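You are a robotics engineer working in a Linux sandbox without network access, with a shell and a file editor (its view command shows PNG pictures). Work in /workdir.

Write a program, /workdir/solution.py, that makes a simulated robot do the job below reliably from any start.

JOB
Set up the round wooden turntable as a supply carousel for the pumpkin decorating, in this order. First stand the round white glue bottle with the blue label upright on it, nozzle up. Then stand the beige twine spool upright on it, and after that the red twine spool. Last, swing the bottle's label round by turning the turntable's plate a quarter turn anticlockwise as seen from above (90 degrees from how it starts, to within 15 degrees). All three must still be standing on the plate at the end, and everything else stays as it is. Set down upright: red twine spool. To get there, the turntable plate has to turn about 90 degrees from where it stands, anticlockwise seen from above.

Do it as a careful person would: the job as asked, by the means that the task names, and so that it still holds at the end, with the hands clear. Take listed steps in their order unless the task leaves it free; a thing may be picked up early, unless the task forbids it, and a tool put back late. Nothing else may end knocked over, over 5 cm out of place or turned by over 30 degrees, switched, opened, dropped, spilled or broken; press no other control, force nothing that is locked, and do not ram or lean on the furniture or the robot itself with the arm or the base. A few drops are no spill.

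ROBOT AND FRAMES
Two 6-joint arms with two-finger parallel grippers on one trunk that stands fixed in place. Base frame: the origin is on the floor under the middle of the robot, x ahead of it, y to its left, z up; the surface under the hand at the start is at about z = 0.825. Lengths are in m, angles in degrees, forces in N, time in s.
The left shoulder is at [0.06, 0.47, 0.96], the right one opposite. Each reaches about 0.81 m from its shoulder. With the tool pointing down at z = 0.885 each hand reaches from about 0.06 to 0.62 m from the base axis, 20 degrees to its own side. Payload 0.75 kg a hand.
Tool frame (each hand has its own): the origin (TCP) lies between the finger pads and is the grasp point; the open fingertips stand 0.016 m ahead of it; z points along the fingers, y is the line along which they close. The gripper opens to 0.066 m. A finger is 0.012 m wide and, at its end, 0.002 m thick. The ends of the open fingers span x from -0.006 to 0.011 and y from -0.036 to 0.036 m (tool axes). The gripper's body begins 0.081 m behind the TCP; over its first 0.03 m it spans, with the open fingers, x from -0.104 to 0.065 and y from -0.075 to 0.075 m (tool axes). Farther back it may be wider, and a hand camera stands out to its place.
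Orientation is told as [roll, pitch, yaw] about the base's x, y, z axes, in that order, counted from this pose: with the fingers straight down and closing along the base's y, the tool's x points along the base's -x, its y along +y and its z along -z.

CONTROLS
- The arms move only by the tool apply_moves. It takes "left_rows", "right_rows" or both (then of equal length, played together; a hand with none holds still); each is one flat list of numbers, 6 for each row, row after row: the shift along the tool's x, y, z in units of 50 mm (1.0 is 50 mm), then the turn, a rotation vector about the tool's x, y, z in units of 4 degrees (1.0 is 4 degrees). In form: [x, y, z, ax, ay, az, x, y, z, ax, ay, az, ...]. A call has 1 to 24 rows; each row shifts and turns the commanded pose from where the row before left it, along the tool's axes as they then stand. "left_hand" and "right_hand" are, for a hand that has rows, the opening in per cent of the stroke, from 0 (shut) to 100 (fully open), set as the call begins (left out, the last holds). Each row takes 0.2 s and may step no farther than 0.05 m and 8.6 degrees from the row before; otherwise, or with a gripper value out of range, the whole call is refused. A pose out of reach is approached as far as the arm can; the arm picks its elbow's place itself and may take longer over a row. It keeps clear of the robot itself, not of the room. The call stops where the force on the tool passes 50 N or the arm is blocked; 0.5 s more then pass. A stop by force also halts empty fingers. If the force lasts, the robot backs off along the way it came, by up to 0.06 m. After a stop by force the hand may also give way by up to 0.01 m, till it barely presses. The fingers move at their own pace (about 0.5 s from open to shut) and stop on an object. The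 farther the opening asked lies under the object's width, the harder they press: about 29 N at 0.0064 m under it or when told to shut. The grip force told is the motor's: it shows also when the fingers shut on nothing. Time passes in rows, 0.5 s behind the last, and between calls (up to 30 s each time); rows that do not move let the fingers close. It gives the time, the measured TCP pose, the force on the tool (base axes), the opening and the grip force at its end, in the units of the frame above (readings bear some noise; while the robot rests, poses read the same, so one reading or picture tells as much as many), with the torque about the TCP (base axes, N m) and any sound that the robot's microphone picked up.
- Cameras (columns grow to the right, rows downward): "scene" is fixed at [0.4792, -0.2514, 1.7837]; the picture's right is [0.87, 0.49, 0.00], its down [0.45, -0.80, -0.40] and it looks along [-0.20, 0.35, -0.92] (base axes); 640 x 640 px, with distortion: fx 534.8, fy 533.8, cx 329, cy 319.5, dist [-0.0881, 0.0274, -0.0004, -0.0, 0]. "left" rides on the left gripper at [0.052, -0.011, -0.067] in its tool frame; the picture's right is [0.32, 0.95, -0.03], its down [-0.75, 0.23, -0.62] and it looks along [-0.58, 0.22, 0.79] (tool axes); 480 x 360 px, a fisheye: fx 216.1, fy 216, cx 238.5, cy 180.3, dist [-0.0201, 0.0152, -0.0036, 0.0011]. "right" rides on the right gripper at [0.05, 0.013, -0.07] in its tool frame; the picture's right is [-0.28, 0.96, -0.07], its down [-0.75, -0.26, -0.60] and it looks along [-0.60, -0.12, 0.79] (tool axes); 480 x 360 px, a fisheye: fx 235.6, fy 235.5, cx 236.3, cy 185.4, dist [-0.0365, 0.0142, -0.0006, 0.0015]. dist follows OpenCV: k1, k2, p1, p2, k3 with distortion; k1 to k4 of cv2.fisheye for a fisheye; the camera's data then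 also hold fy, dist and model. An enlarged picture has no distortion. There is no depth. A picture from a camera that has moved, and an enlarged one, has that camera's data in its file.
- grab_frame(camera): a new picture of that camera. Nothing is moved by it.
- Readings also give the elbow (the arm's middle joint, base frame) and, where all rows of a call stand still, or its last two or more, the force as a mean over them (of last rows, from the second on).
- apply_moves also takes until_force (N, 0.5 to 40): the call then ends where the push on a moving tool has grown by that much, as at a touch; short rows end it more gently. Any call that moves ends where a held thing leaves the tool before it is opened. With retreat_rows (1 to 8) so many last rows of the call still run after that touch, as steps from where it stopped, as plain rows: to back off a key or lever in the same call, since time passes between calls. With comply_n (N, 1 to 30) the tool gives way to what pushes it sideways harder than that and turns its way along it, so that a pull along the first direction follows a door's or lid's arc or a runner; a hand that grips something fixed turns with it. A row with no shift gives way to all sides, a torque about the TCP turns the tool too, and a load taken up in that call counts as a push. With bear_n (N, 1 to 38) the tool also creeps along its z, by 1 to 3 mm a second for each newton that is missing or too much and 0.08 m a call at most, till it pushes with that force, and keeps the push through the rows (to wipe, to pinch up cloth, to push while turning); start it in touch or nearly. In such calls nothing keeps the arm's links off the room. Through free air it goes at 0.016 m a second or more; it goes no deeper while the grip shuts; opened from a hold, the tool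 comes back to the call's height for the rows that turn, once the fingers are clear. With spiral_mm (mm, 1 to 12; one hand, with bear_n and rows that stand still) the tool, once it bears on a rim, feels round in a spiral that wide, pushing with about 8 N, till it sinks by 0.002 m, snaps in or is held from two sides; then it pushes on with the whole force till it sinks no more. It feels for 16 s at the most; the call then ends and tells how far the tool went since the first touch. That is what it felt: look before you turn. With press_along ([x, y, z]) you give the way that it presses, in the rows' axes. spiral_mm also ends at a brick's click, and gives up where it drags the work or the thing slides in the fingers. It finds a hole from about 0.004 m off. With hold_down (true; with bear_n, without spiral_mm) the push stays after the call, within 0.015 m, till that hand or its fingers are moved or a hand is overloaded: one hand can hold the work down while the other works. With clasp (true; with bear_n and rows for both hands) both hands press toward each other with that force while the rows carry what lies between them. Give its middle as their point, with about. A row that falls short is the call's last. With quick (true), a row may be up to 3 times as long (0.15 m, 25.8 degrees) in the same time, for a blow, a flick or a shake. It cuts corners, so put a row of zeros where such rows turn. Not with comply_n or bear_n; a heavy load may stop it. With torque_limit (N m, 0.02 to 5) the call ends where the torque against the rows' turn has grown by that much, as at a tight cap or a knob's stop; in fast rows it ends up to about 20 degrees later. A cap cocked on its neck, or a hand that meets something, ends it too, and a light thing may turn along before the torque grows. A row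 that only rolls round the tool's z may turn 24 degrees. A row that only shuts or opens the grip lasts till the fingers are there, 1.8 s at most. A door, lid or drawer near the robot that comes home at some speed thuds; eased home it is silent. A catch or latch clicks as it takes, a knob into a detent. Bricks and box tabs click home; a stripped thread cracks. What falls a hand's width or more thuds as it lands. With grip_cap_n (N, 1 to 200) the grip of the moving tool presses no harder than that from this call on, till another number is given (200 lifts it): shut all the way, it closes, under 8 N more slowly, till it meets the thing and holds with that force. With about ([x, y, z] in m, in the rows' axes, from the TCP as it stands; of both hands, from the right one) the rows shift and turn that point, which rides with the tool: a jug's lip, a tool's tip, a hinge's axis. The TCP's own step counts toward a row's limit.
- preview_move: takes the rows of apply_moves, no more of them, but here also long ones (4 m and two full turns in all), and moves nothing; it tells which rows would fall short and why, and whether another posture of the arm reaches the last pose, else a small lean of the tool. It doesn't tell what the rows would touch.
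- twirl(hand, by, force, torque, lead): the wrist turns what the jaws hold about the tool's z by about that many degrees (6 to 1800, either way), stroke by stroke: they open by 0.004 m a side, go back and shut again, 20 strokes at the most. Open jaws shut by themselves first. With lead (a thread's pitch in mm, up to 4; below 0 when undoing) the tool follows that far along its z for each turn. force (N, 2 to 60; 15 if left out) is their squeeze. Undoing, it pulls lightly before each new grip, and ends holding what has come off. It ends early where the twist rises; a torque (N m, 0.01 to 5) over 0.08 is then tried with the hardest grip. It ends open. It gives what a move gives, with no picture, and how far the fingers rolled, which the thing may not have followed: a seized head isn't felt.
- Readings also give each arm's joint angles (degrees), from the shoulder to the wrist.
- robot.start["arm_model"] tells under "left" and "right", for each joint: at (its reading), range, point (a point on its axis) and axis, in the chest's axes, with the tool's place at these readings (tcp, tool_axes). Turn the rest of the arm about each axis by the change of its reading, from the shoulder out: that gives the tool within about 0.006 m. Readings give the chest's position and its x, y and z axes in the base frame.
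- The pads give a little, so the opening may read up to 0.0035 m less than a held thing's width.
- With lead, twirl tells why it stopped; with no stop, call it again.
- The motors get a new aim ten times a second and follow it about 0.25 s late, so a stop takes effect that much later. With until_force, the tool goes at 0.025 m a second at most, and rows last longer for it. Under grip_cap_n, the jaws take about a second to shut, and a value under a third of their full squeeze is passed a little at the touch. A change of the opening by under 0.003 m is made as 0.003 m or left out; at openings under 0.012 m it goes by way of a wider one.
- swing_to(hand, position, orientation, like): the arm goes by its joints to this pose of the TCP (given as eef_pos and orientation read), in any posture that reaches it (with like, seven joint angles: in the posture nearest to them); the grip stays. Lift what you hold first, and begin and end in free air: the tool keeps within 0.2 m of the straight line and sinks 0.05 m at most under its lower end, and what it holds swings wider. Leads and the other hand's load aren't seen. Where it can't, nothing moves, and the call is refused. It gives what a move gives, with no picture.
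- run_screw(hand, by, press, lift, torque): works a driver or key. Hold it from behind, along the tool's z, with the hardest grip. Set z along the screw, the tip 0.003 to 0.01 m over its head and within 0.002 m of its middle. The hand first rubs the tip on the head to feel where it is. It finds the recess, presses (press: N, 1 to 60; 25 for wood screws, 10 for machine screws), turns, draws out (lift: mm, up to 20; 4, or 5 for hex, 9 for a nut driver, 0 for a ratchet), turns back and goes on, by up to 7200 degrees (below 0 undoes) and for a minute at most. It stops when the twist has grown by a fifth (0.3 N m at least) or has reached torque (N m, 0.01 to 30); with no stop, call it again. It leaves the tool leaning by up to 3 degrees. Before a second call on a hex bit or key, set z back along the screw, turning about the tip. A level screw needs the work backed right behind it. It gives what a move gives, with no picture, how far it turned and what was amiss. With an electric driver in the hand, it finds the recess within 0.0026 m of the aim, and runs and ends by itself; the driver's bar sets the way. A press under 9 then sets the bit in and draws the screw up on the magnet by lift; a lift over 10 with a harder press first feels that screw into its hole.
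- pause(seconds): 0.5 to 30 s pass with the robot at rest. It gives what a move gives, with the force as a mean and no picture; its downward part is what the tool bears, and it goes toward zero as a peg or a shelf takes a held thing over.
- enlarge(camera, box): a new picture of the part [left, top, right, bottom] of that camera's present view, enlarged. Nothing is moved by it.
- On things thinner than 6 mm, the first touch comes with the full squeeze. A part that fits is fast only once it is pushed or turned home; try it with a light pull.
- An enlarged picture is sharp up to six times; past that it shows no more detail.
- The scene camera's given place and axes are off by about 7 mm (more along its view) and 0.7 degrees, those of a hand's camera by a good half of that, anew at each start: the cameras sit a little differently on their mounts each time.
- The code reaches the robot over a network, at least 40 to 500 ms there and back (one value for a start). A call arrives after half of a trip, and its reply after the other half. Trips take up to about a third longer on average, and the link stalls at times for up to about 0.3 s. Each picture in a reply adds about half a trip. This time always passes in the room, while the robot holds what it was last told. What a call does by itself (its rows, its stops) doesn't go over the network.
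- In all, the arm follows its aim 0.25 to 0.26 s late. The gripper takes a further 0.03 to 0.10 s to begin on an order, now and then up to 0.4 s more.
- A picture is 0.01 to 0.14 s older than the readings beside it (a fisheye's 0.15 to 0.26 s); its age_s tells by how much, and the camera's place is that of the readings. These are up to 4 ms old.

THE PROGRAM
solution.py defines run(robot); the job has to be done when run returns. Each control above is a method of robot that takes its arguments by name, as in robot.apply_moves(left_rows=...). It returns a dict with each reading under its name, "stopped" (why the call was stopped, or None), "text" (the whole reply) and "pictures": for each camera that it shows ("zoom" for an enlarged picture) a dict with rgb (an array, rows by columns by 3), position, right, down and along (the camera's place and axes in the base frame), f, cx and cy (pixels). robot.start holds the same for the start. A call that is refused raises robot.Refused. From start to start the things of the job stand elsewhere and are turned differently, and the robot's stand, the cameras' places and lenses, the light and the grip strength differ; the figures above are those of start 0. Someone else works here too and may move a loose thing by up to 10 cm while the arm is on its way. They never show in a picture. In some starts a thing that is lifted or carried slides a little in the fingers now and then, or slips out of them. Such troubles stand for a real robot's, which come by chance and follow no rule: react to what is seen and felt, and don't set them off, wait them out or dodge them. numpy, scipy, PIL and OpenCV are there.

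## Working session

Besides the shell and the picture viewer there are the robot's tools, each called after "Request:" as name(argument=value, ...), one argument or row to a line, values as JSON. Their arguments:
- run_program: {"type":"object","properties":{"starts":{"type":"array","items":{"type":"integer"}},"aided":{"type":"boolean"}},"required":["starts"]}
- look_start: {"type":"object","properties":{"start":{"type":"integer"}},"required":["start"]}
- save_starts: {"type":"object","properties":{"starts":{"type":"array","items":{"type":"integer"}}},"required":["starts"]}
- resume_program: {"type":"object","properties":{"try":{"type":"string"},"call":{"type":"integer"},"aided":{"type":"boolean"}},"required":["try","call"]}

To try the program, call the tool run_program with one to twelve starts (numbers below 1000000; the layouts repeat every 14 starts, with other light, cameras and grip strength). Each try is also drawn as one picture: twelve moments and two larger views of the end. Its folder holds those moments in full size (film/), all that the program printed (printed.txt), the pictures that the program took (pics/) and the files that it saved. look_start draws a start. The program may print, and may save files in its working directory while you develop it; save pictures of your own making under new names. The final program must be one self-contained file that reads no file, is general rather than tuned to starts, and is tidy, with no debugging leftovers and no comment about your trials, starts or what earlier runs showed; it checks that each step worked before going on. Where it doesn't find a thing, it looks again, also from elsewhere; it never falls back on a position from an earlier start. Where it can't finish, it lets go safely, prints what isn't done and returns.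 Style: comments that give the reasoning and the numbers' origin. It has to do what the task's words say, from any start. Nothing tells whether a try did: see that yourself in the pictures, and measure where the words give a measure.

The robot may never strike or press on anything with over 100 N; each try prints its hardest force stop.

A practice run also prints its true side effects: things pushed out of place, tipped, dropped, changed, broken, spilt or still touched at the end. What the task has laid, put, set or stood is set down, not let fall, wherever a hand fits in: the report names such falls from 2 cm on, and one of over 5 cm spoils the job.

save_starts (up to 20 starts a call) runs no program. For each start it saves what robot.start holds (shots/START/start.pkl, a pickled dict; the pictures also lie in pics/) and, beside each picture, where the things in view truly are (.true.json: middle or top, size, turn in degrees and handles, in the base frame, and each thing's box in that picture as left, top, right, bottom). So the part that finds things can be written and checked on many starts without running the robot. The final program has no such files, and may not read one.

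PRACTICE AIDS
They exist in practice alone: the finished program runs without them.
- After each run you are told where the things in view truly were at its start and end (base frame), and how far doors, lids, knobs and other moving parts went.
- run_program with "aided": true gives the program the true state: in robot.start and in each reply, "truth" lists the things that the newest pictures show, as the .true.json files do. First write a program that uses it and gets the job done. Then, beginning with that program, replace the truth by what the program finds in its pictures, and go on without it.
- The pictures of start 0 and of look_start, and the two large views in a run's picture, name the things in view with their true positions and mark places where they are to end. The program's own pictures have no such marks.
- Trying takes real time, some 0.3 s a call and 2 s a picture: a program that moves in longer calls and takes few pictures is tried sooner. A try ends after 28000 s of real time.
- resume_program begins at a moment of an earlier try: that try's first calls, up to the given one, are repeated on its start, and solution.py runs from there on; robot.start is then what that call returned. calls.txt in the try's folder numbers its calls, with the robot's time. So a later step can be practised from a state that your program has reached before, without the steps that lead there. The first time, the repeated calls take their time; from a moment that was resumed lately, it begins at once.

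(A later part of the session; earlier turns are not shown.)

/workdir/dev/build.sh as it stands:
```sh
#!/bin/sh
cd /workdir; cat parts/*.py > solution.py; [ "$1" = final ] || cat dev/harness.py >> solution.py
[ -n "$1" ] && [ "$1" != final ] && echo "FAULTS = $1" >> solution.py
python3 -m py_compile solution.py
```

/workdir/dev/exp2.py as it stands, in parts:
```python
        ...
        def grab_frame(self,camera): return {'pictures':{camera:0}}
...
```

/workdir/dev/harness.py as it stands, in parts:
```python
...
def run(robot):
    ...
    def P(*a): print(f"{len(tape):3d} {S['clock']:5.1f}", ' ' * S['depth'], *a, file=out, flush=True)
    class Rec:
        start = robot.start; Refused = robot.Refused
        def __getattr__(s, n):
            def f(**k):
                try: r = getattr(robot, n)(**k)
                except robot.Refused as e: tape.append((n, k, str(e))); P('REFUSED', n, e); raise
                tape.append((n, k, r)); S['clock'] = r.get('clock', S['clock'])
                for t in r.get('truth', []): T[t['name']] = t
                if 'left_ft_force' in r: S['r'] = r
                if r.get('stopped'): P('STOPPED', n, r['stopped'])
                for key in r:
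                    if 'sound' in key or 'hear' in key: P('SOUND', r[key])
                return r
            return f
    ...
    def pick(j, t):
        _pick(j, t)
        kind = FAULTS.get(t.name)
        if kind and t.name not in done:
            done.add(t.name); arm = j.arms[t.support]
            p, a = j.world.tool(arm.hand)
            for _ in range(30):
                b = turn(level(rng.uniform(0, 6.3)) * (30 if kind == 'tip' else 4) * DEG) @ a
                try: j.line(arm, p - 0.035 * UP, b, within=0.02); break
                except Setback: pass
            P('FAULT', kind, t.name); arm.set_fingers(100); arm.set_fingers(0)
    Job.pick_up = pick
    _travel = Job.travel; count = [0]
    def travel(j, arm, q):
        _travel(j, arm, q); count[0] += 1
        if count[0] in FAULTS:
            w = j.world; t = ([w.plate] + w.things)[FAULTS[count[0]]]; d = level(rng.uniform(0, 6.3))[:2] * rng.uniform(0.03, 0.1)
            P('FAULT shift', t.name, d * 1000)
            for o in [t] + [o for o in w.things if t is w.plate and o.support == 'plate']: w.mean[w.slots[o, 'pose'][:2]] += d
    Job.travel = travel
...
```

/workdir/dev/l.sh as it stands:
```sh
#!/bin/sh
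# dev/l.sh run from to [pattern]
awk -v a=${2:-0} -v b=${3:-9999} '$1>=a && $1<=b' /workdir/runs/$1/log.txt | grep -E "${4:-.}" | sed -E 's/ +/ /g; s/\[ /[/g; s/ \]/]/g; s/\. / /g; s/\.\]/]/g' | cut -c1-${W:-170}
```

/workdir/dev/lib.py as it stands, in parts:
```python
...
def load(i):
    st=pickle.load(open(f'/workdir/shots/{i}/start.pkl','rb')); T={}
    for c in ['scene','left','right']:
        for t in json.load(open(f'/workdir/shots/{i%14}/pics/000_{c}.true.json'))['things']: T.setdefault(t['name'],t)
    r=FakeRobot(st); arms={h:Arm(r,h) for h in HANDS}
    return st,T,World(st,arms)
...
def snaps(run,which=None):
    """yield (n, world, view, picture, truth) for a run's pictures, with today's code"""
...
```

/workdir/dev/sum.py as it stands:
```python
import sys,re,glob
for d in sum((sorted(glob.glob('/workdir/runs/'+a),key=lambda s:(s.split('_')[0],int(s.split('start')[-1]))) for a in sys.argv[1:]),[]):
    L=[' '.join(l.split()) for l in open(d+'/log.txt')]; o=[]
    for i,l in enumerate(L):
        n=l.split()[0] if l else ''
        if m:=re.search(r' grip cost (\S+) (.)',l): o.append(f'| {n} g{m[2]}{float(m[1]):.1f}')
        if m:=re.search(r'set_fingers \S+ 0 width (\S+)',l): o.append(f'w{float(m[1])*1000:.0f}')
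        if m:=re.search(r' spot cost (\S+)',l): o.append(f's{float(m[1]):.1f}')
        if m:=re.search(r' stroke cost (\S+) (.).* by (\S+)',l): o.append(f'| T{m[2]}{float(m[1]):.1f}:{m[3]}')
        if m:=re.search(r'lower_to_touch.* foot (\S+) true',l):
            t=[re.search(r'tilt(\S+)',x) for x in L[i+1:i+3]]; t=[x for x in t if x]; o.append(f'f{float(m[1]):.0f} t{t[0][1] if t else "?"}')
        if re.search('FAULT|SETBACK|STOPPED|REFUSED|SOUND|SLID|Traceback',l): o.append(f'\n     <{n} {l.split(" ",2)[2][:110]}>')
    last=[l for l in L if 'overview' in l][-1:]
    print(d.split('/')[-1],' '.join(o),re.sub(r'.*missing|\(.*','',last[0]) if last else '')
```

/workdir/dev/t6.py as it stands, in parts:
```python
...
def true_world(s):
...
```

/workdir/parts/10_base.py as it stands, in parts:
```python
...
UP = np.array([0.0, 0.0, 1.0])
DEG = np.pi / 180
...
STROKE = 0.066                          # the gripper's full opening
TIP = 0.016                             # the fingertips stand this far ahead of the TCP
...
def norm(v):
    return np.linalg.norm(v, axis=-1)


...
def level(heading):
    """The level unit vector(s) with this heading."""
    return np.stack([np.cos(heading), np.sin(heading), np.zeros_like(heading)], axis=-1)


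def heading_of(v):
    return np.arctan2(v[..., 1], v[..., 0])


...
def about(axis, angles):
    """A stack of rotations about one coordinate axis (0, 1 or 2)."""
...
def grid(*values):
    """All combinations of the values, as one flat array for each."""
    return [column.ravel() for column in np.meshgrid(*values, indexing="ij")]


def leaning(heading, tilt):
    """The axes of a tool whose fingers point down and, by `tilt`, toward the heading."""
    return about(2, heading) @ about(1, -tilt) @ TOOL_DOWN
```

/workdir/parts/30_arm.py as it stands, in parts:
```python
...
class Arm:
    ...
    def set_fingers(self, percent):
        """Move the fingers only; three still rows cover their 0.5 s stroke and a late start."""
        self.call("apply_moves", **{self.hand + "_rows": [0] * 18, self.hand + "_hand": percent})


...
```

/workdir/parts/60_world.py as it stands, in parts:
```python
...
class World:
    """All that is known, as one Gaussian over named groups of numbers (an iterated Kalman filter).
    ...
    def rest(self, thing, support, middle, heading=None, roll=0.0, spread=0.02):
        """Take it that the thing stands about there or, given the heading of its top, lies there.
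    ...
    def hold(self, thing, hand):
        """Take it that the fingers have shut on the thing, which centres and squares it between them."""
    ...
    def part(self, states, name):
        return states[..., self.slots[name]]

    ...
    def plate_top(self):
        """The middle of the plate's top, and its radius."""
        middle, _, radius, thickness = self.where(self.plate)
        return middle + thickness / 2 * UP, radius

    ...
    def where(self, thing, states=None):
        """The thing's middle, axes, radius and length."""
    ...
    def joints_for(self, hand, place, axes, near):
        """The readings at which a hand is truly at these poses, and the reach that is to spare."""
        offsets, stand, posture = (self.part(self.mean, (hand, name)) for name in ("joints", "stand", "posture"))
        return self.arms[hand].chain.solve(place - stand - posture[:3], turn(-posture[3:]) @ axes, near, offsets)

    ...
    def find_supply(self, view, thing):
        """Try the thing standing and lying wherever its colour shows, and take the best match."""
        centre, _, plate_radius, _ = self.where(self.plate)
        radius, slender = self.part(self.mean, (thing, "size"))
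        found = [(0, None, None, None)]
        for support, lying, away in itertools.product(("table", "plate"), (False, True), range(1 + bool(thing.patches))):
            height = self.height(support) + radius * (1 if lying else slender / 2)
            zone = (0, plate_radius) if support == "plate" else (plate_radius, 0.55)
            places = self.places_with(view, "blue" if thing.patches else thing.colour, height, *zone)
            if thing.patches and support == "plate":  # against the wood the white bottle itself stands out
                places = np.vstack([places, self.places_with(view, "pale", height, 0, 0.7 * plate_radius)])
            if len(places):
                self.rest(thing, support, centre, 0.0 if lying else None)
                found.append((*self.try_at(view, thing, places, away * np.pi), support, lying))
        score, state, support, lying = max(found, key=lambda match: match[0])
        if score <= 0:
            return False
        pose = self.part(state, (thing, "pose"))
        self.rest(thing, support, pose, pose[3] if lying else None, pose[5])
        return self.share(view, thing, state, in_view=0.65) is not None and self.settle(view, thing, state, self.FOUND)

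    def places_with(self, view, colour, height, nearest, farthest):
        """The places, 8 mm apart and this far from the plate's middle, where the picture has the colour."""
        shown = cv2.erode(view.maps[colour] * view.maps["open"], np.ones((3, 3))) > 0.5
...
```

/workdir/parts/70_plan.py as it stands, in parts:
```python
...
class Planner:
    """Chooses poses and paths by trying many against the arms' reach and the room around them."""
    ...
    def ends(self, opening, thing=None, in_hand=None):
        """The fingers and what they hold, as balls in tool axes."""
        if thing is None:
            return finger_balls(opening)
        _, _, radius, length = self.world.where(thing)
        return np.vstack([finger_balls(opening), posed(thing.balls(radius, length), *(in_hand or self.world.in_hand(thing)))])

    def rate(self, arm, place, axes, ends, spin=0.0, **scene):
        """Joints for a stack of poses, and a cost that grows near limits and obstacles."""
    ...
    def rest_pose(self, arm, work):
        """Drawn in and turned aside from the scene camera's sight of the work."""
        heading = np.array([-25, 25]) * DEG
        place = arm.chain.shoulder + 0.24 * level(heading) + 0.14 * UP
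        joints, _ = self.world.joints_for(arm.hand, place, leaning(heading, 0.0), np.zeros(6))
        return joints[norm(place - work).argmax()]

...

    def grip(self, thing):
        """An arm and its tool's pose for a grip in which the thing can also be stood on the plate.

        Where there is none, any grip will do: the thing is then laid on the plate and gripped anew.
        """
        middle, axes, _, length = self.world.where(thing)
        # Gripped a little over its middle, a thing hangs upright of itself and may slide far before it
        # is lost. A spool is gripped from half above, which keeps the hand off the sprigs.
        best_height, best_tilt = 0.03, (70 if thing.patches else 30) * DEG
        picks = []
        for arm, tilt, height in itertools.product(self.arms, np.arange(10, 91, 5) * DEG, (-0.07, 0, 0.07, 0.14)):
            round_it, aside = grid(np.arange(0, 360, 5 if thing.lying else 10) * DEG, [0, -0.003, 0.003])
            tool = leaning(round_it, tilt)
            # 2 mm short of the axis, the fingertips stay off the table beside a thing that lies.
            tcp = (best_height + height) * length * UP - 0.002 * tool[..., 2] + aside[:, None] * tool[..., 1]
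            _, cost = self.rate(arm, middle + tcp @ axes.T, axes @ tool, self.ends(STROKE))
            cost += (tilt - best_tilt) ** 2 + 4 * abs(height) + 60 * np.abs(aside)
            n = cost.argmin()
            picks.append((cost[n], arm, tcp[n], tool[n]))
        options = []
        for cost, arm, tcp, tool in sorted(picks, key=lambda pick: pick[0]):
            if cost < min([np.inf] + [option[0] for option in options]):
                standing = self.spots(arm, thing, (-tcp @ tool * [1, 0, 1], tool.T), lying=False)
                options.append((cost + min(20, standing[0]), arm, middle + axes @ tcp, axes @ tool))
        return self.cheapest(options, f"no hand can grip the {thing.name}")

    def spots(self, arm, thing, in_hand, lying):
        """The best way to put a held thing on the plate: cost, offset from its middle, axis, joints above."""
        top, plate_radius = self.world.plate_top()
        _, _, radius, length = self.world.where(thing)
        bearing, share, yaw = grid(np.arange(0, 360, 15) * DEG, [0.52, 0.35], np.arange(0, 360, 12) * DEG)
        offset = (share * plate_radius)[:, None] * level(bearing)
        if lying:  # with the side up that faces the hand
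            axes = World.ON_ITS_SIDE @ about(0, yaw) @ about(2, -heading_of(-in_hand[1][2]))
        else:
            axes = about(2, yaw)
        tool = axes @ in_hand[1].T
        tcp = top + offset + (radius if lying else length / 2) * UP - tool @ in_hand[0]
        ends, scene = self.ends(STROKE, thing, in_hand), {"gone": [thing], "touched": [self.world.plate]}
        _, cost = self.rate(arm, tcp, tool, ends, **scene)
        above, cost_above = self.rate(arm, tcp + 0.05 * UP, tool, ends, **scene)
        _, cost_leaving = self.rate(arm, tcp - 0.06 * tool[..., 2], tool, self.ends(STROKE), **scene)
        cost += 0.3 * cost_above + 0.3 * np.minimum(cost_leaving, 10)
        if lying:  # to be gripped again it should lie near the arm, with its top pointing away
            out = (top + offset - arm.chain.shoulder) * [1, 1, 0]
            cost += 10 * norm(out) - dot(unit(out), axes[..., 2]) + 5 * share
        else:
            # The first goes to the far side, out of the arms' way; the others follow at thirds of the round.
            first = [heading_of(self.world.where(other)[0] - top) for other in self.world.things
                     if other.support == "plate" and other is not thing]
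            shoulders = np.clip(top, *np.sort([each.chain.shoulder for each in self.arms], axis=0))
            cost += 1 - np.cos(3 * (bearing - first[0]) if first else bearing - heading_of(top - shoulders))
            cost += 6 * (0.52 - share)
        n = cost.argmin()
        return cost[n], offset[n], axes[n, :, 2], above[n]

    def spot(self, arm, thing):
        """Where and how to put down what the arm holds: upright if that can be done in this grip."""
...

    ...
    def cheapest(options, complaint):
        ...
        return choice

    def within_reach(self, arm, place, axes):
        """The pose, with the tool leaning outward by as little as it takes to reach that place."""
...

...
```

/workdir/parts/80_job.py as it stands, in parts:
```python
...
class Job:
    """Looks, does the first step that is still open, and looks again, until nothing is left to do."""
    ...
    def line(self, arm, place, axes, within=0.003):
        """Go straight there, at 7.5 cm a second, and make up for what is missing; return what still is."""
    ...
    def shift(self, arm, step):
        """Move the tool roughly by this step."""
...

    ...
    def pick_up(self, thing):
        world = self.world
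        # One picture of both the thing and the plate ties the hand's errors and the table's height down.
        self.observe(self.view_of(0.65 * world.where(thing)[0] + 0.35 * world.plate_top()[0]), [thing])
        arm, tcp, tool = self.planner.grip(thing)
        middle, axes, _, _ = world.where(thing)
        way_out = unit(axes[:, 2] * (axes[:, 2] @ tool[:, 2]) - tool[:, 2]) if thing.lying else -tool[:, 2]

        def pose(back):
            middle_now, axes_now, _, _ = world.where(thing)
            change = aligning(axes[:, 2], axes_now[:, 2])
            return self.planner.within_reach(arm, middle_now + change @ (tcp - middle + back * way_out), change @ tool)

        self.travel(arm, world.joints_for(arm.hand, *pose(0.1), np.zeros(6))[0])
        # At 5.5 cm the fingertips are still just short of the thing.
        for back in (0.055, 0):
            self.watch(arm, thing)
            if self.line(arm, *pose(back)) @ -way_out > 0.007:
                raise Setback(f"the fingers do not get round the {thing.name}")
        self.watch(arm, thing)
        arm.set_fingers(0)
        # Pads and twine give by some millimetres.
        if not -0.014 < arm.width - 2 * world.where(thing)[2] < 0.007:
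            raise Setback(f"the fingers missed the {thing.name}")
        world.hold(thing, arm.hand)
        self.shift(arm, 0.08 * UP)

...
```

View /workdir/v/show.png

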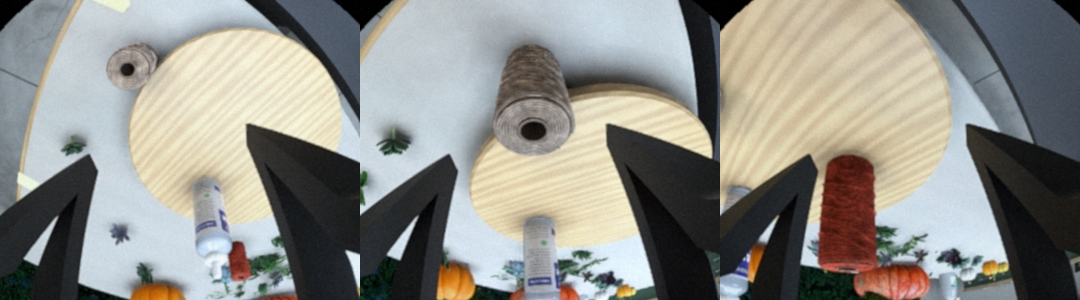

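```bash
cd /workdir && python3 - <<'EOF'
p='parts/60_world.py'; s=open(p).read()
s=s.replace('''        radius, slender = self.part(self.mean, (thing, "size"))
        found = [(0, None, None, None)]
''','''        middle, axes, radius, length = self.where(thing)
        foot, found = middle - length / 2 * axes[:, 2], [(0, None, None, None)]
''')
s=s.replace('''self.height(support) + radius * (1 if lying else slender / 2)''','''self.height(support) + (radius if lying else length / 2)''')
s=s.replace('''        pose = self.part(state, (thing, "pose"))
        self.rest(thing, support, pose,''','''        pose = self.part(state, (thing, "pose"))
        # A spool's ends look alike; its top is the one that lies farther from where its foot was.
        if lying and not thing.patches and level(pose[3]) @ (pose[:3] - foot) < 0:
            pose[3] += np.pi
            state[self.slots[thing, "pose"]] = pose
        self.rest(thing, support, pose,''')
open(p,'w').write(s)

p='parts/70_plan.py'; s=open(p).read()
a=s.index('    def grip(self, thing):'); b=s.index('    def spots(')
s=s[:a]+'''    def grip(self, thing):
        """An arm, its tool's pose and its opening for a grip in which the thing can be stood on the plate.

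        Where there is none, any grip will do: the thing is then laid on the plate and gripped anew.
        """
        middle, axes, radius, _ = self.world.where(thing)
        options = []
        # 2 mm short of the axis, the fingertips stay off the table beside a thing that lies. One that
        # lies crosswise far out is reached only at a slant, and so by a narrower and shallower grip.
        for opening, short in ((STROKE, 0.002), (2 * radius + 0.012, 0.007), (2 * radius + 0.01, 0.013)):
            for cost, arm, tcp, tool in sorted(self.grips(thing, opening, short), key=lambda grip: grip[0]):
                cost += 400 * (short - 0.002)
                if cost < min([np.inf] + [option[0] for option in options]):
                    cost += min(20, self.spots(arm, thing, (-tcp @ tool * [1, 0, 1], tool.T), lying=False)[0])
                    options.append((cost, arm, middle + axes @ tcp, axes @ tool, min(opening, STROKE)))
            if options:
                break
        return self.cheapest(options, f"no hand can grip the {thing.name}")

    def grips(self, thing, opening, short):
        """The best way round the thing for each arm, tilt and height: cost, arm, and pose in its frame."""
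        middle, axes, _, length = self.world.where(thing)
        # Gripped a little over its middle, a thing hangs upright of itself and may slide far before it
        # is lost. A spool is gripped from half above, which keeps the hand off the sprigs.
        best_height, best_tilt = 0.03, (70 if thing.patches else 30) * DEG
        round_it, aside = grid(np.arange(0, 360, 5 if thing.lying else 10) * DEG, [0, -0.003, 0.003])
        for arm, tilt, height in itertools.product(self.arms, np.arange(10, 121, 5) * DEG, (-0.07, 0, 0.07, 0.14)):
            tool = leaning(round_it, tilt)
            tcp = (best_height + height) * length * UP - short * tool[..., 2] + aside[:, None] * tool[..., 1]
            _, cost = self.rate(arm, middle + tcp @ axes.T, axes @ tool, self.ends(opening))
            cost += (tilt - best_tilt) ** 2 + 4 * abs(height) + 60 * np.abs(aside)
            n = cost.argmin()
            yield cost[n], arm, tcp[n], tool[n]

'''.replace("                cost += 400 * (short - 0.002)\n","")+s[b:]
open(p,'w').write(s)

p='parts/80_job.py'; s=open(p).read()
s=s.replace("arm, tcp, tool = self.planner.grip(thing)","arm, tcp, tool, opening = self.planner.grip(thing)")
s=s.replace('''        # At 5.5 cm the fingertips''','''        if opening < STROKE:
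            arm.set_fingers(100 * opening / STROKE)
        # At 5.5 cm the fingertips''')
open(p,'w').write(s)
EOF
dev/build.sh; cat dev/t10.py | head -40
```

```text
# plan the whole job on the true layouts
from t6 import *
def plan(s):
    st,T,w=true_world(s); p=Planner(w); o=[f'{s}']; C={}
    ch=Planner.cheapest
    def c2(options,complaint): C['c']=min([x[0] for x in options],default=np.inf); return ch(options,complaint)
    p.cheapest=c2
    def park():
        for a in w.arms.values(): a.joints=p.rest_pose(a,w.plate_top()[0])
    try:
        for t in w.things:
            park(); t0=time.time(); arm,tcp,tool=p.grip(t); c=C['c']; dt=time.time()-t0; m,ax,r,l=w.where(t)
            arm.joints,sp=w.joints_for(arm.hand,tcp,tool,np.zeros(6)); g=p.gaps(arm,arm.joints,p.ends(STROKE)); q=arm.joints; w.hold(t,arm.hand)
            off,axis,above=p.spot(arm,t)
            o.append(f"  {t.name[:3]} {arm.hand[0]} c{c:.1f}/{C['c']:.1f} tilt{np.arccos(-tool[:,2]@ax[:,2])/DEG:.0f} t{(tcp-m)@ax[:,2]/l+.5:.2f} sp{sp/DEG:.0f} g{np.array(g)*1e3} q{q/DEG} b{heading_of(off)/DEG:.0f} r{np.linalg.norm(off)/w.plate_top()[1]:.2f} up{axis[2]:.0f} q{above/DEG} {dt:.0f}s")
            w.rest(t,'plate',w.plate_top()[0]+off)
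        park(); t0=time.time(); arm,b,ax,an=p.stroke(90*DEG); o.append(f"  turn {arm.hand[0]} c{C['c']:.1f} b{b/DEG:.0f} tilt{np.arccos(-ax[2,2])/DEG:.0f} by{an/DEG:.0f} {time.time()-t0:.0f}s")
    except Setback as e: o.append(str(e))
    return '\n'.join(' '.join(x.replace('. ',' ').replace('.]',']').split()) for x in o)
if __name__=='__main__':
    np.set_printoptions(precision=0)
    for r in Pool(2).imap(plan,list(map(int,sys.argv[1:])) or range(14)): print(r)
```

```bash
cd /workdir && sed -i 's/np.arange(10, 121, 5) \* DEG/np.arange(10, 151, 5) * DEG/' parts/70_plan.py && dev/build.sh && sed -i 's/arm,tcp,tool=p.grip(t)/arm,tcp,tool,op=p.grip(t)/' dev/t10.py && cat > dev/t17.py <<'EOF'
# toppled spools on the true layouts
from t6 import *
def plan(a):
    s,k=a; o=[f'{s:2d} {"  br"[k+1]}']; t0=time.time()
    for h in np.arange(0,360,45)*DEG:
        st,T,w=true_world(s); p=Planner(w)
        def park():
            for a in w.arms.values(): a.joints=p.rest_pose(a,w.plate_top()[0])
        top,R=w.plate_top(); far=heading_of(top-np.clip(top,*np.sort([e.chain.shoulder for e in p.arms],axis=0)))
        for i in range(k): w.rest(w.things[i],'plate',top+0.52*R*level(far-i*120*DEG))
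        t=w.things[k]; m,_,r,l=w.where(t); m=m+0.06*level(h)
        if min(norm((m+x*l*level(h)-top)[:2]) for x in (-.5,0,.5))<R+r*.8: o.append('  .  '); continue
        w.rest(t,'table',m,h); x=''
        try:
            for n in range(3):
                park(); arm,tcp,tool,op=p.grip(t); x+=arm.hand[0] if op==STROKE else 'N'
                arm.joints,_=w.joints_for(arm.hand,tcp,tool,np.zeros(6)); w.hold(t,arm.hand)
                off,axis,above=p.spot(arm,t)
                if axis[2]>.5: break
                w.rest(t,'plate',top+off,heading_of(axis))
            else: x+='?'
        except Setback as e: x+='!' if 'grip' in str(e) else '#'
        o.append(f'{x:5s}')
    return ' '.join(o)+f' {time.time()-t0:.0f}s'
if __name__=='__main__':
    for r in Pool(2).imap(plan,[(s,k) for s in (list(map(int,sys.argv[1:])) or range(14)) for k in (1,2)]): print(r,flush=True)
EOF
cd dev && nproc && timeout 570 python3 t17.py
```

```text
2
 0 b r       .     .     .   r     r     r     r     8s
 0 r ll    ll    l     l     l     l     ll    ll    32s
 1 b r       .     .     .   r     r     r     r     7s
 1 r ll    l     l     l     l     l     l     ll    27s
 2 b N       .     .     .   r     r     r     r     9s
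 2 r Nr    Nr    l     l     l     l     Nr    Nr    26s
 3 b r     rl      .     .   r     r     r     r     13s
 3 r ll    l     l     l     l     l     l     ll    29s
 4 b rl      .     .     .   r     r     r     r     10s
 4 r ll    ll    l     l     l     l     lll?  ll    29s
 5 b r       .     .     .   r     r     r     r     8s
 5 r ll    l     l     l     l     l     l     ll    26s
 6 b r       .     .   rl    rl    r     r     r     20s
 6 r ll    ll    l     l     l     l     ll    ll    31s
 7 b r       .     .     .   r     r     r     r     9s
 7 r ll    ll    l     l     l     l     ll    ll    30s
 8 b   .     .     .     .   r     r     r     r     8s
 8 r lr    lr    l     l     l     l     lr    lr    30s
 9 b r       .     .   rl    rl    rl    r     r     36s
 9 r !     Nl    l     l     l     l     Nl    !     19s
10 b r     r       .     .   r     r     r     r     12s
10 r ll    N     l     l     l     l     N     ll    23s
11 b r       .     .     .   rl    r     r     r     15s
11 r Nl    Nl    l     l     l     l     Nl    Nl    29s
12 b N       .     .     .   r     r     r     r     7s
12 r lr    lr    l     l     l     l     lr    lr    36s
13 b ll    ll      .     .     .   N     l     l     21s
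13 r ll    lll?  lll?  lll?  l     l     l     l     33s
```

```bash
cd /workdir && python3 - <<'EOF'
p='parts/70_plan.py'; s=open(p).read()
a=s.index('        if lying:  # to be gripped again'); b=s.index('        else:\n            # The first goes')
s=s[:a]+'''        if lying:  # it has to lie so that a hand can take it at a slant from its top
            again = World.ON_ITS_SIDE @ about(0, yaw) @ leaning(np.pi, 55 * DEG)
            cost += np.min([self.rate(each, top + offset + radius * UP, again, self.ends(STROKE), **scene)[1]
                            for each in self.arms], axis=0) + 5 * share
'''+s[b:]
open(p,'w').write(s)
EOF
dev/build.sh; cd dev; timeout 570 python3 t17.py 0 2 4 9 11 13
```

```text
 0 b r       .     .     .   r     r     r     r     8s
 0 r ll    ll    l     l     l     l     ll    ll    22s
 2 b N       .     .     .   r     r     r     r     9s
 2 r Nr    Nr    l     l     l     l     Nr    Nr    25s
 4 b rl      .     .     .   r     r     r     r     7s
 4 r ll    ll    l     l     l     l     ll    ll    18s
 9 b r       .     .   rl    rl    rl    r     r     22s
 9 r !     Nl    l     l     l     l     Nl    !     14s
11 b r       .     .     .   rl    r     r     r     12s
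11 r Nl    Nl    l     l     l     l     Nl    Nl    21s
13 b ll    ll      .     .     .   N     l     l     15s
13 r ll    ll    ll    ll    l     l     l     l     16s
```

```bash
cd /workdir && python3 - <<'EOF'
p='dev/harness.py'; s=open(p).read()
a=s.index("            p, a = j.world.tool(arm.hand)\n"); b=s.index("    Job.pick_up = pick")
s=s[:a]+'''            p, a = j.world.tool(arm.hand)
            if kind == 'drop':
                j.line(arm, p - 0.025 * UP, a, within=0.02); P('FAULT', kind, t.name); arm.set_fingers(100); j.shift(arm, 0.04 * UP); arm.set_fingers(0)
            else:
                j.line(arm, p - 0.08 * UP, a, within=0.02); arm.set_fingers(100); m, _, r, l = j.world.where(t); j.shift(arm, 0.09 * UP); arm.set_fingers(0)
                for _ in range(50):
                    d = level(rng.uniform(0, 6.3) if kind == 'tip' else heading_of(m - arm.chain.shoulder) + rng.uniform(-1.2, 1.2))
                    if norm((m + 0.11 * d - j.world.plate_top()[0])[:2]) > j.world.plate_top()[1] + 0.02: break
                P('FAULT', kind, t.name, heading_of(d) / DEG)
                for s_, z in ((-0.04, 0.03), (-0.04, -0.012), (0.02, -0.012), (0.02, 0.06), (0, 0.06)):
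                    j.line(arm, *j.planner.within_reach(arm, m + s_ * d + (l / 2 + z) * UP - TIP * a[:, 2], a), within=0.02)
'''+s[b:]
open(p,'w').write(s)
EOF
dev/build.sh
```

```text
(no output)
```

Request:
resume_program(
  try="014_start27",
  call=115,
  aided=true,
)

```text
start 27: the program crashed; ended at 203 s after 0 calls; force stops 0; side effects: twine tipped; red twine tipped; picture: runs/015_start27/film.png
truly, at the start (base frame, m): craft glue bottle middle [0.147, 0.982, 0.785], turned -5.0 degrees; turntable top [0.348, 0.888, 0.801], turned -91.0 degrees; jute twine spool middle [0.509, 0.799, 0.804], turned -109.0 degrees; red twine spool middle [0.19, 1.115, 0.804], turned 154.0 degrees; turntable plate middle [0.348, 0.888, 0.792], turned to 0.0 degrees (shut 0.0, open 360.0); glue tip cap middle [0.154, 1.052, 0.785], turned -5.0 degrees; green senecio sprig middle [0.034, 1.089, 0.772], turned -5.0 degrees
truly, at the end (base frame, m): craft glue bottle middle [0.408, 0.946, 0.875], turned -44.0 degrees; turntable top [0.348, 0.888, 0.801], turned -93.0 degrees; jute twine spool middle [0.274, 0.907, 0.843], turned -147.0 degrees; red twine spool middle [0.222, 1.145, 0.785], turned -91.0 degrees; turntable plate middle [0.348, 0.888, 0.792], turned to -1.5 degrees (shut 0.0, open 360.0)
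truly, parts that move: turntable plate turns from 0 (shut) to 360 (open) degrees: 0 at the start, -1.5 to 0 on the way, -1.5 at the end
Traceback (most recent call last):
  File "solution.py", line 1623, in run
    try: _run(Rec())
         ~~~~^^^^^^^
  File "solution.py", line 1518, in run
    job = Job(robot)
  File "solution.py", line 1206, in __init__
    self.world = World(robot.start, self.arms)
                 ~~~~~^^^^^^^^^^^^^^^^^^^^^^^^
  File "solution.py", line 550, in __init__
    place, axes = camera_pose(start["pictures"][hand])
                              ~~~~~~~~~~~~~~~~~^^^^^^
KeyError: 'left'
```

```bash
cd /workdir && python3 - <<'EOF'
p='dev/harness.py'; s=open(p).read()
s=s.replace("    class Rec:\n","""    for c in ('left', 'right', 'scene'):
        if c not in robot.start['pictures']: robot.start['pictures'][c] = robot.grab_frame(camera=c)['pictures'][c]
    class Rec:
""")
open(p,'w').write(s)
EOF
dev/build.sh
```

```text
(no output)
```

Request:
resume_program(
  try="014_start27",
  call=115,
  aided=true,
)

```text
start 27: the program ran to its end; ended at 469 s after 168 calls; force stops 0; side effects: twine tipped; red twine tipped; picture: runs/016_start27/film.png
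truly, at the start (base frame, m): craft glue bottle middle [0.147, 0.982, 0.785], turned -5.0 degrees; turntable top [0.348, 0.888, 0.801], turned -91.0 degrees; jute twine spool middle [0.509, 0.799, 0.804], turned -109.0 degrees; red twine spool middle [0.19, 1.115, 0.804], turned 154.0 degrees; turntable plate middle [0.348, 0.888, 0.792], turned to 0.0 degrees (shut 0.0, open 360.0); glue tip cap middle [0.154, 1.052, 0.785], turned -5.0 degrees; green senecio sprig middle [0.034, 1.089, 0.772], turned -5.0 degrees
truly, at the end (base frame, m): craft glue bottle middle [0.423, 0.91, 0.875], turned 6.0 degrees; turntable top [0.348, 0.888, 0.801], turned 2.0 degrees; jute twine spool middle [0.33, 0.808, 0.843], turned -45.0 degrees; red twine spool middle [0.39, 0.821, 0.843], turned 105.0 degrees; turntable plate middle [0.348, 0.888, 0.792], turned to 93.3 degrees (shut 0.0, open 360.0)
truly, parts that move: turntable plate turns from 0 (shut) to 360 (open) degrees: 0 at the start, -3 to 93.3 on the way, 93.3 at the end
Done: all three stand on the plate, which is turned by 95 degrees.
```

```bash
cd /workdir && python3 dev/sum.py '016*' | cut -c1-260
```

```text
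016_start27 | 8 gl0.6 w42 s0.0 f-2 t0.5/0 | 43 gl0.2 w46 s0.0 f-0 t0.6/179 | 76 gl13.3 w44 
     <92 follow_slide 0.74->1.00 SLID red:le[5.1 1.8 2.2] tilt91.4/89 in[ 14.4 0.2 14.1 0.2 -97.5] w0.0437> s3.9 f-18 t90.0/90 | 112 gl3.2 w46 s1.9 f-0 t1.0/180 | Tl0.0:96 w0  [] turned 94.9 true 93.3
```

```bash
cd /workdir && python3 - <<'EOF'
import pickle,numpy as np
s=pickle.load(open('runs/016_start27/snaps.pkl','rb'))
print([(x['n'],round(x['mean'][-3]*57.3)) for x in s if x['sup'][3]==('table',True)])
EOF
dev/l.sh 016_start27 76 135 "grip|line|touch|fingers|spot|red:" | sed 's/ q\[.*//; s/tur:.*red:/red:/' | cut -c1-140; dev/build.sh "{'beige spool':'drop','red spool':'out'}"
```

```text
[(5, 358), (8, 359), (12, 359), (15, 359), (18, 359), (22, 359), (25, 359), (27, 359), (35, 359), (40, 359), (43, 359), (46, 359), (49, 359), (52, 359), (56, 359), (58, 358), (60, 358), (68, 358), (73, 359), (76, 359), (80, 359), (83, 358), (88, 360)]
 76 328.5 update left [0.99 - - 1.00] red:tLe[5.2 1.8 2.7] 
 76 328.5 grip cost 13.30 left off[15.1 -2.2 7.3] z[-9.3 35.3 -44.2] (2.2s)
 78 335.6 set_fingers left 89.38516962772681 width 0.0589 
 80 336.8 update left [- - - 1.00] red:tLe[4.2 2.6 2.5] 
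 81 338.5 line left [240.7 1111.2 837.8] d[0.4 0.3 0.6] F[-8.8 -21.8 2]
 83 339.6 update left [- - - 1.00] red:tLe[4 2.9 2.4] 
 86 343.2 line left [241.2 1145.5 794.7] d[1 1.4 3.1] F[-0.9 -6.2 7.9]
 88 344.3 update left [- - - 1.00] red:tLe[4 2.5 2.3] 
 89 346.2 set_fingers left 0 width 0.0445 
 90 348.3 line left [242.2 1146.8 876.3] d[-0.9 0.8 -4] F[0.7 2 -9.8]
 92 349.4 follow_slide 0.74->1.00 SLID red:le[5.1 1.8 2.2] tilt91.4/89 in[14.4 0.2 14.1 0.2 -97.5] w0.0437 
 92 349.4 spot cost 3.85 off[-20.9 78 0] axis[0.8 -0.6 0] 
 96 354.9 follow_slide 1.00->1.00 red:le[5.9 1.8 2.7] tilt90.1/90 in[14.4 0.2 14.1 0.2 -97.5] w0.0437 
 97 356.9 line left [343.8 959.2 854.2] d[0.7 -1.5 -3.6] F[1.5 2.7 4.8]
102 361.3 lower_to_touch [345.9 958.4 837.6] F[4 6.3 13.5] foot -18.4 true [0.796, 0.853] [0.348, 0.888, 0.801] 
104 362.4 follow_slide 1.00->1.00 red:le[3.9 3.1 0.6] tilt90.0/90 in[14.4 0.2 14.2 0.2 -97.6] w0.0437 
105 364.7 set_fingers left 100 width 0.0655 
106 366.5 line left [353.6 950.2 909.6] d[0.2 0.6 -0.5] F[1.3 1.6 -8.5]
109 373.1 update scene [0.98 0.92 0.85 1.00] red:pLe[4.6 3.1 1.6] 
112 380.0 update left [1.00 0.74 0.87 1.00] red:pLe[4.6 3.2 1.7] 
112 380.0 grip cost 3.20 left off[3 -2.1 1.6] z[-27.9 17.6 -46.9] (2.6s)
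115 389.7 update left [1.00 - 0.69 1.00] red:pLe[4.6 2.8 1.4] 
116 391.9 line left [336.1 962.8 882] d[0.8 -1 0.4] F[3.6 2.4 3.8]
118 393.0 update left [1.00 - 0.73 1.00] red:pLe[3.8 2.8 1.2] 
119 395.1 line left [333.7 960.7 826.8] d[0.1 -0.6 0.1] F[2 2.4 5.8]
121 396.3 update left [1.00 - - 1.00] red:pLe[3.4 3.3 1.1] 
122 398.3 set_fingers left 0 width 0.0456 
123 400.2 line left [333.7 960.7 906.5] d[-0.4 0.3 -1.3] F[0.5 0.3 -6.7]
125 401.3 follow_slide 1.00->1.00 red:le[4.3 2 2.3] tilt89.8/90 in[2.6 0 3.5 0 -124.9] w0.0452 
125 401.3 spot cost 1.94 off[-70.1 -40.5 0] axis[0 0 1] 
130 411.6 follow_slide 1.00->1.00 red:le[2.9 1.6 0.6] tilt0.1/179 in[2.6 0 3.5 0 -124.9] w0.0452 
131 414.0 line left [281.1 849.5 862.9] d[-0.5 1.1 -0.5] F[-1 2.8 7.7]
```

Request:
run_program(
  starts=[30,31,32,33],
  aided=true,
)

```text
start 30: the program ran to its end; ended at 366 s after 218 calls; force stops 0; side effects: none; picture: runs/017_start30/film.png
truly, at the start (base frame, m): craft glue bottle middle [0.532, 0.131, 0.829], turned -95.0 degrees; turntable top [0.455, -0.071, 0.844], turned 167.0 degrees; jute twine spool middle [0.402, -0.248, 0.854], turned -45.0 degrees; red twine spool middle [0.667, 0.157, 0.854], turned 102.0 degrees; turntable plate middle [0.455, -0.071, 0.835], turned to -0.0 degrees (shut 0.0, open 360.0); glue tip cap middle [0.606, 0.124, 0.829], turned -95.0 degrees
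truly, at the end (base frame, m): craft glue bottle middle [0.458, 0.013, 0.922], turned -45.0 degrees; turntable top [0.456, -0.07, 0.844], turned -102.0 degrees; jute twine spool middle [0.388, -0.112, 0.892], turned 57.0 degrees; red twine spool middle [0.523, -0.107, 0.892], turned -100.0 degrees; turntable plate middle [0.456, -0.07, 0.835], turned to 90.7 degrees (shut 0.0, open 360.0)
truly, parts that move: turntable plate turns from 0 (shut) to 360 (open) degrees: -0 at the start, -3.1 to 91.3 on the way, 90.7 at the end
Setback: the beige spool has slipped out.
Setback: the red spool has slipped out.
Done: all three stand on the plate, which is turned by 92 degrees.

start 31: the program ran to its end; ended at 316 s after 200 calls; force stops 0; side effects: none; picture: runs/017_start31/film.png
truly, at the start (base frame, m): craft glue bottle middle [0.472, 0.311, 0.822], turned -87.0 degrees; turntable top [0.374, 0.095, 0.839], turned -108.0 degrees; jute twine spool middle [0.457, -0.144, 0.847], turned 94.0 degrees; red twine spool middle [0.631, 0.273, 0.847], turned 40.0 degrees; turntable plate middle [0.374, 0.095, 0.83], turned to -0.0 degrees (shut 0.0, open 360.0); glue tip cap middle [0.546, 0.315, 0.822], turned -87.0 degrees; green senecio sprig middle [0.542, 0.412, 0.809], turned -74.0 degrees; houseleek rosette middle [0.565, -0.139, 0.818], turned -81.0 degrees; green senecio sprig middle [0.605, 0.459, 0.811], turned -87.0 degrees; green senecio sprig middle [0.655, 0.391, 0.809], turned -86.0 degrees; watch chain sprig middle [0.611, 0.475, 0.818], turned -87.0 degrees; green senecio sprig middle [0.637, 0.448, 0.809], turned -87.0 degrees; watch chain sprig middle [0.532, 0.559, 0.805], turned -124.0 degrees
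truly, at the end (base frame, m): craft glue bottle middle [0.367, 0.174, 0.917], turned -45.0 degrees; turntable top [0.374, 0.095, 0.839], turned -19.0 degrees; jute twine spool middle [0.45, 0.058, 0.887], turned -156.0 degrees; red twine spool middle [0.306, 0.048, 0.887], turned 154.0 degrees; turntable plate middle [0.374, 0.095, 0.83], turned to 88.8 degrees (shut 0.0, open 360.0); watch chain sprig middle [0.532, 0.559, 0.805], turned -124.0 degrees; glue tip cap middle [0.367, 0.174, 0.991], turned -45.0 degrees; green senecio sprig middle [0.542, 0.412, 0.809], turned -74.0 degrees; watch chain sprig middle [0.611, 0.475, 0.818], turned -87.0 degrees; green senecio sprig middle [0.605, 0.459, 0.811], turned -87.0 degrees; watch chain sprig middle [0.638, 0.536, 0.809], turned -87.0 degrees
truly, parts that move: turntable plate turns from 0 (shut) to 360 (open) degrees: -0 at the start, -5.7 to 89.3 on the way, 88.8 at the end
Setback: the beige spool has slipped out.
Setback: the left arm stopped: stopped in row 6 (left hand): the held thing left the tool; the commanded pose is now the measured one.
Setback: the red spool has slipped out.
Done: all three stand on the plate, which is turned by 90 degrees.

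start 32: the program ran to its end; ended at 376 s after 214 calls; force stops 0; side effects: none; picture: runs/017_start32/film.png
truly, at the start (base frame, m): craft glue bottle middle [0.483, 0.306, 0.737], turned -84.0 degrees; turntable top [0.45, 0.107, 0.751], turned -103.0 degrees; jute twine spool middle [0.476, -0.08, 0.756], turned 163.0 degrees; red twine spool middle [0.646, 0.292, 0.756], turned -123.0 degrees; turntable plate middle [0.45, 0.107, 0.743], turned to 0.0 degrees (shut 0.0, open 360.0); glue tip cap middle [0.549, 0.313, 0.737], turned -84.0 degrees; green senecio sprig middle [0.56, 0.432, 0.725], turned -84.0 degrees; green senecio sprig middle [0.595, 0.445, 0.727], turned -84.0 degrees; watch chain sprig middle [0.599, 0.46, 0.733], turned -84.0 degrees; watch chain sprig middle [0.531, 0.523, 0.722], turned -100.0 degrees; houseleek rosette middle [0.602, -0.067, 0.733], turned -128.0 degrees; green senecio sprig middle [0.624, 0.437, 0.725], turned -84.0 degrees; green senecio sprig middle [0.654, 0.364, 0.725], turned -91.0 degrees; watch chain sprig middle [0.62, 0.516, 0.725], turned -84.0 degrees; green senecio sprig middle [0.638, 0.478, 0.73], turned -84.0 degrees; green senecio sprig middle [0.653, 0.446, 0.726], turned -84.0 degrees
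truly, at the end (base frame, m): craft glue bottle middle [0.459, 0.188, 0.82], turned -41.0 degrees; turntable top [0.451, 0.107, 0.751], turned -16.0 degrees; jute twine spool middle [0.513, 0.072, 0.791], turned -125.0 degrees; red twine spool middle [0.386, 0.08, 0.791], turned -36.0 degrees; turntable plate middle [0.451, 0.107, 0.743], turned to 86.6 degrees (shut 0.0, open 360.0)
truly, parts that move: turntable plate turns from 0 (shut) to 360 (open) degrees: 0 at the start, -1.7 to 87.3 on the way, 86.6 at the end
Setback: the beige spool has slipped out.
Setback: the red spool has slipped out.
Done: all three stand on the plate, which is turned by 87 degrees.

start 33: the program ran to its end; ended at 470 s after 239 calls; force stops 0; side effects: none; picture: runs/017_start33/film.png
truly, at the start (base frame, m): craft glue bottle middle [0.49, 0.243, 0.84], turned -87.0 degrees; turntable top [0.421, 0.036, 0.86], turned 100.0 degrees; jute twine spool middle [0.384, -0.188, 0.864], turned 79.0 degrees; red twine spool middle [0.616, 0.272, 0.864], turned -95.0 degrees; turntable plate middle [0.421, 0.036, 0.85], turned to -0.0 degrees (shut 0.0, open 360.0); houseleek rosette middle [0.582, -0.185, 0.836], turned -64.0 degrees; glue tip cap middle [0.564, 0.247, 0.84], turned -87.0 degrees; green aeonium rosette middle [0.656, -0.241, 0.839], turned -45.0 degrees; green senecio sprig middle [0.554, 0.344, 0.827], turned -58.0 degrees
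truly, at the end (base frame, m): craft glue bottle middle [0.424, 0.127, 0.939], turned -46.0 degrees; turntable top [0.422, 0.035, 0.86], turned -169.0 degrees; jute twine spool middle [0.501, -0.007, 0.907], turned -178.0 degrees; red twine spool middle [0.34, -0.003, 0.907], turned 112.0 degrees; turntable plate middle [0.422, 0.035, 0.85], turned to 90.4 degrees (shut 0.0, open 360.0); watch chain sprig middle [0.552, 0.504, 0.824], turned -94.0 degrees; purple aeonium rosette middle [0.564, 0.726, 0.845], turned -87.0 degrees; bronze graptosedum sprig middle [0.644, 0.627, 0.84], turned -87.0 degrees
truly, parts that move: turntable plate turns from 0 (shut) to 360 (open) degrees: -0 at the start, -9.3 to 90.6 on the way, 90.4 at the end
Setback: the beige spool has slipped out.
Setback: the red spool has slipped out.
Setback: the left arm stopped: stopped in row 6 (left hand): the held thing left the tool; the commanded pose is now the measured one.
Done: all three stand on the plate, which is turned by 90 degrees.
```

```bash
cd /workdir && python3 dev/sum.py '017*' | cut -c1-260 | uniq -f1 | head -50
```

```text
017_start30 | 8 gl1.6 w45 s0.5 f-0 t0.2/1 | 43 gr0.2 w44 
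     <55 FAULT drop beige spool> w0 
     <60 SETBACK put_down the beige spool has slipped out> w0 | 68 gr0.2 w44 s0.0 f2 t0.6/1 | 100 gl1.2 w44 w0 
     <115 FAULT out red spool 15.86494358902933> 
     <122 SETBACK put_down the red spool has slipped out> w0 | 130 gl31.0 w44 s3.9 f-22 t89.8/90 
     <158 follow_slide 0.66->0.99 SLID red:le[-1.6 -0.1 2.3] tilt89.8/90 in[ -0. 0.4 13.3 0.2 -59.3] w0.0435> | 166 gr1.4 w43 s0.3 f1 t0.8/0 | Tr0.3:96 w0  [] turned 91.5 true 90.7
017_start31 | 8 gl0.7 w42 s0.4 f15 t1.7/3 | 41 gr0.1 w45 
     <53 FAULT drop beige spool> w0 
     <58 SETBACK put_down the beige spool has slipped out> w0 | 66 gr0.2 w45 s0.0 f1 t0.4/0 | 99 gl0.1 w42 
     <110 STOPPED apply_moves stopped in row 6 (left hand): the held thing left the tool; the commanded pose is now the > 
     <110 SETBACK line the left arm stopped: stopped in row 6 (left hand): the held thing left the tool; the commanded p> w0 | 119 gl0.1 w43 w0 
     <134 FAULT out red spool -28.609680381648808> 
     <141 SETBACK put_down the red spool has slipped out> w0 | 149 gl0.3 w43 s0.1 f2 t0.6/1 | Tr0.3:98 w0  [] turned 90.2 true 88.8
017_start32 | 8 gl1.7 w40 s0.2 f7 t0.6/1 | 40 gr0.0 w39 
     <53 FAULT drop beige spool> w0 
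     <58 SETBACK put_down the beige spool has slipped out> w0 | 66 gl1.6 w38 s0.4 f3 t0.4/2 | 97 gl0.1 w39 w0 
     <112 FAULT out red spool -37.387358849436936> 
     <119 SETBACK put_down the red spool has slipped out> w0 | 127 gl26.3 w38 s4.3 f-20 t91.0/90 | 161 gl1.7 w39 s0.4 f0 t0.6/1 | Tr0.1:94 w0  [] turned 87.0 true 86.6
017_start33 | 8 gl1.3 w45 s0.1 f1 t0.2/0 | 42 gr0.1 w42 
     <55 FAULT drop beige spool> w0 
     <60 SETBACK put_down the beige spool has slipped out> w0 | 68 gr0.1 w42 s0.0 f1 t0.5/0 | 100 gl0.1 w42 w0 
     <118 FAULT out red spool -45.79116875802904> 
     <125 SETBACK put_down the red spool has slipped out> w0 | 133 gl23.7 w41 s3.2 f-26 t90.1/90 | 167 gl1.3 w43 
     <179 STOPPED apply_moves stopped in row 6 (left hand): the held thing left the tool; the commanded pose is now the > 
     <179 SETBACK line the left arm stopped: stopped in row 6 (left hand): the held thing left the tool; the commanded p> w0 | 188 gl2.7 w43 s1.0 f1 t0.5/0 | Tr0.0:104 w0  [] turned 90.4 true 90.4
```

```bash
cd /workdir && cat > dev/moves.py <<'EOF'
import pickle,glob,sys,numpy as np
for d in sum((sorted(glob.glob('/workdir/runs/'+a)) for a in sys.argv[1:]),[]):
    try: start,tape=pickle.load(open(d+'/tape.pkl','rb'))
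    except Exception: continue
    for name in ('turntable','craft glue bottle','jute twine spool','red twine spool'):
        first=None
        for i,r in enumerate([start]+[x[2] for x in tape]):
            if not isinstance(r,dict): continue
            t=next((t for t in r.get('truth',[]) if t['name']==name),None)
            if not t: continue
            c=np.array(t.get('centre',t.get('top')))
            if first is None: first=c
            if any(r.get(h+'_gripper_width',1)<0.056 and np.linalg.norm(c-r[h+'_eef_pos'])<0.05 for h in('left','right')): break
            if np.linalg.norm(c-first)>0.012: print(d.split('/')[-1],name,i,(c-first).round(3),t.get('tilt')); break
EOF
python3 dev/moves.py '009*' '01[0-47]*'
```

```text
010_start13 jute twine spool 51 [ 0.066 -0.004  0.   ] 1
014_start27 red twine spool 109 [ 0.031  0.013 -0.019] 90
```

```bash
cd /workdir && dev/build.sh
```

```text
(no output)
```

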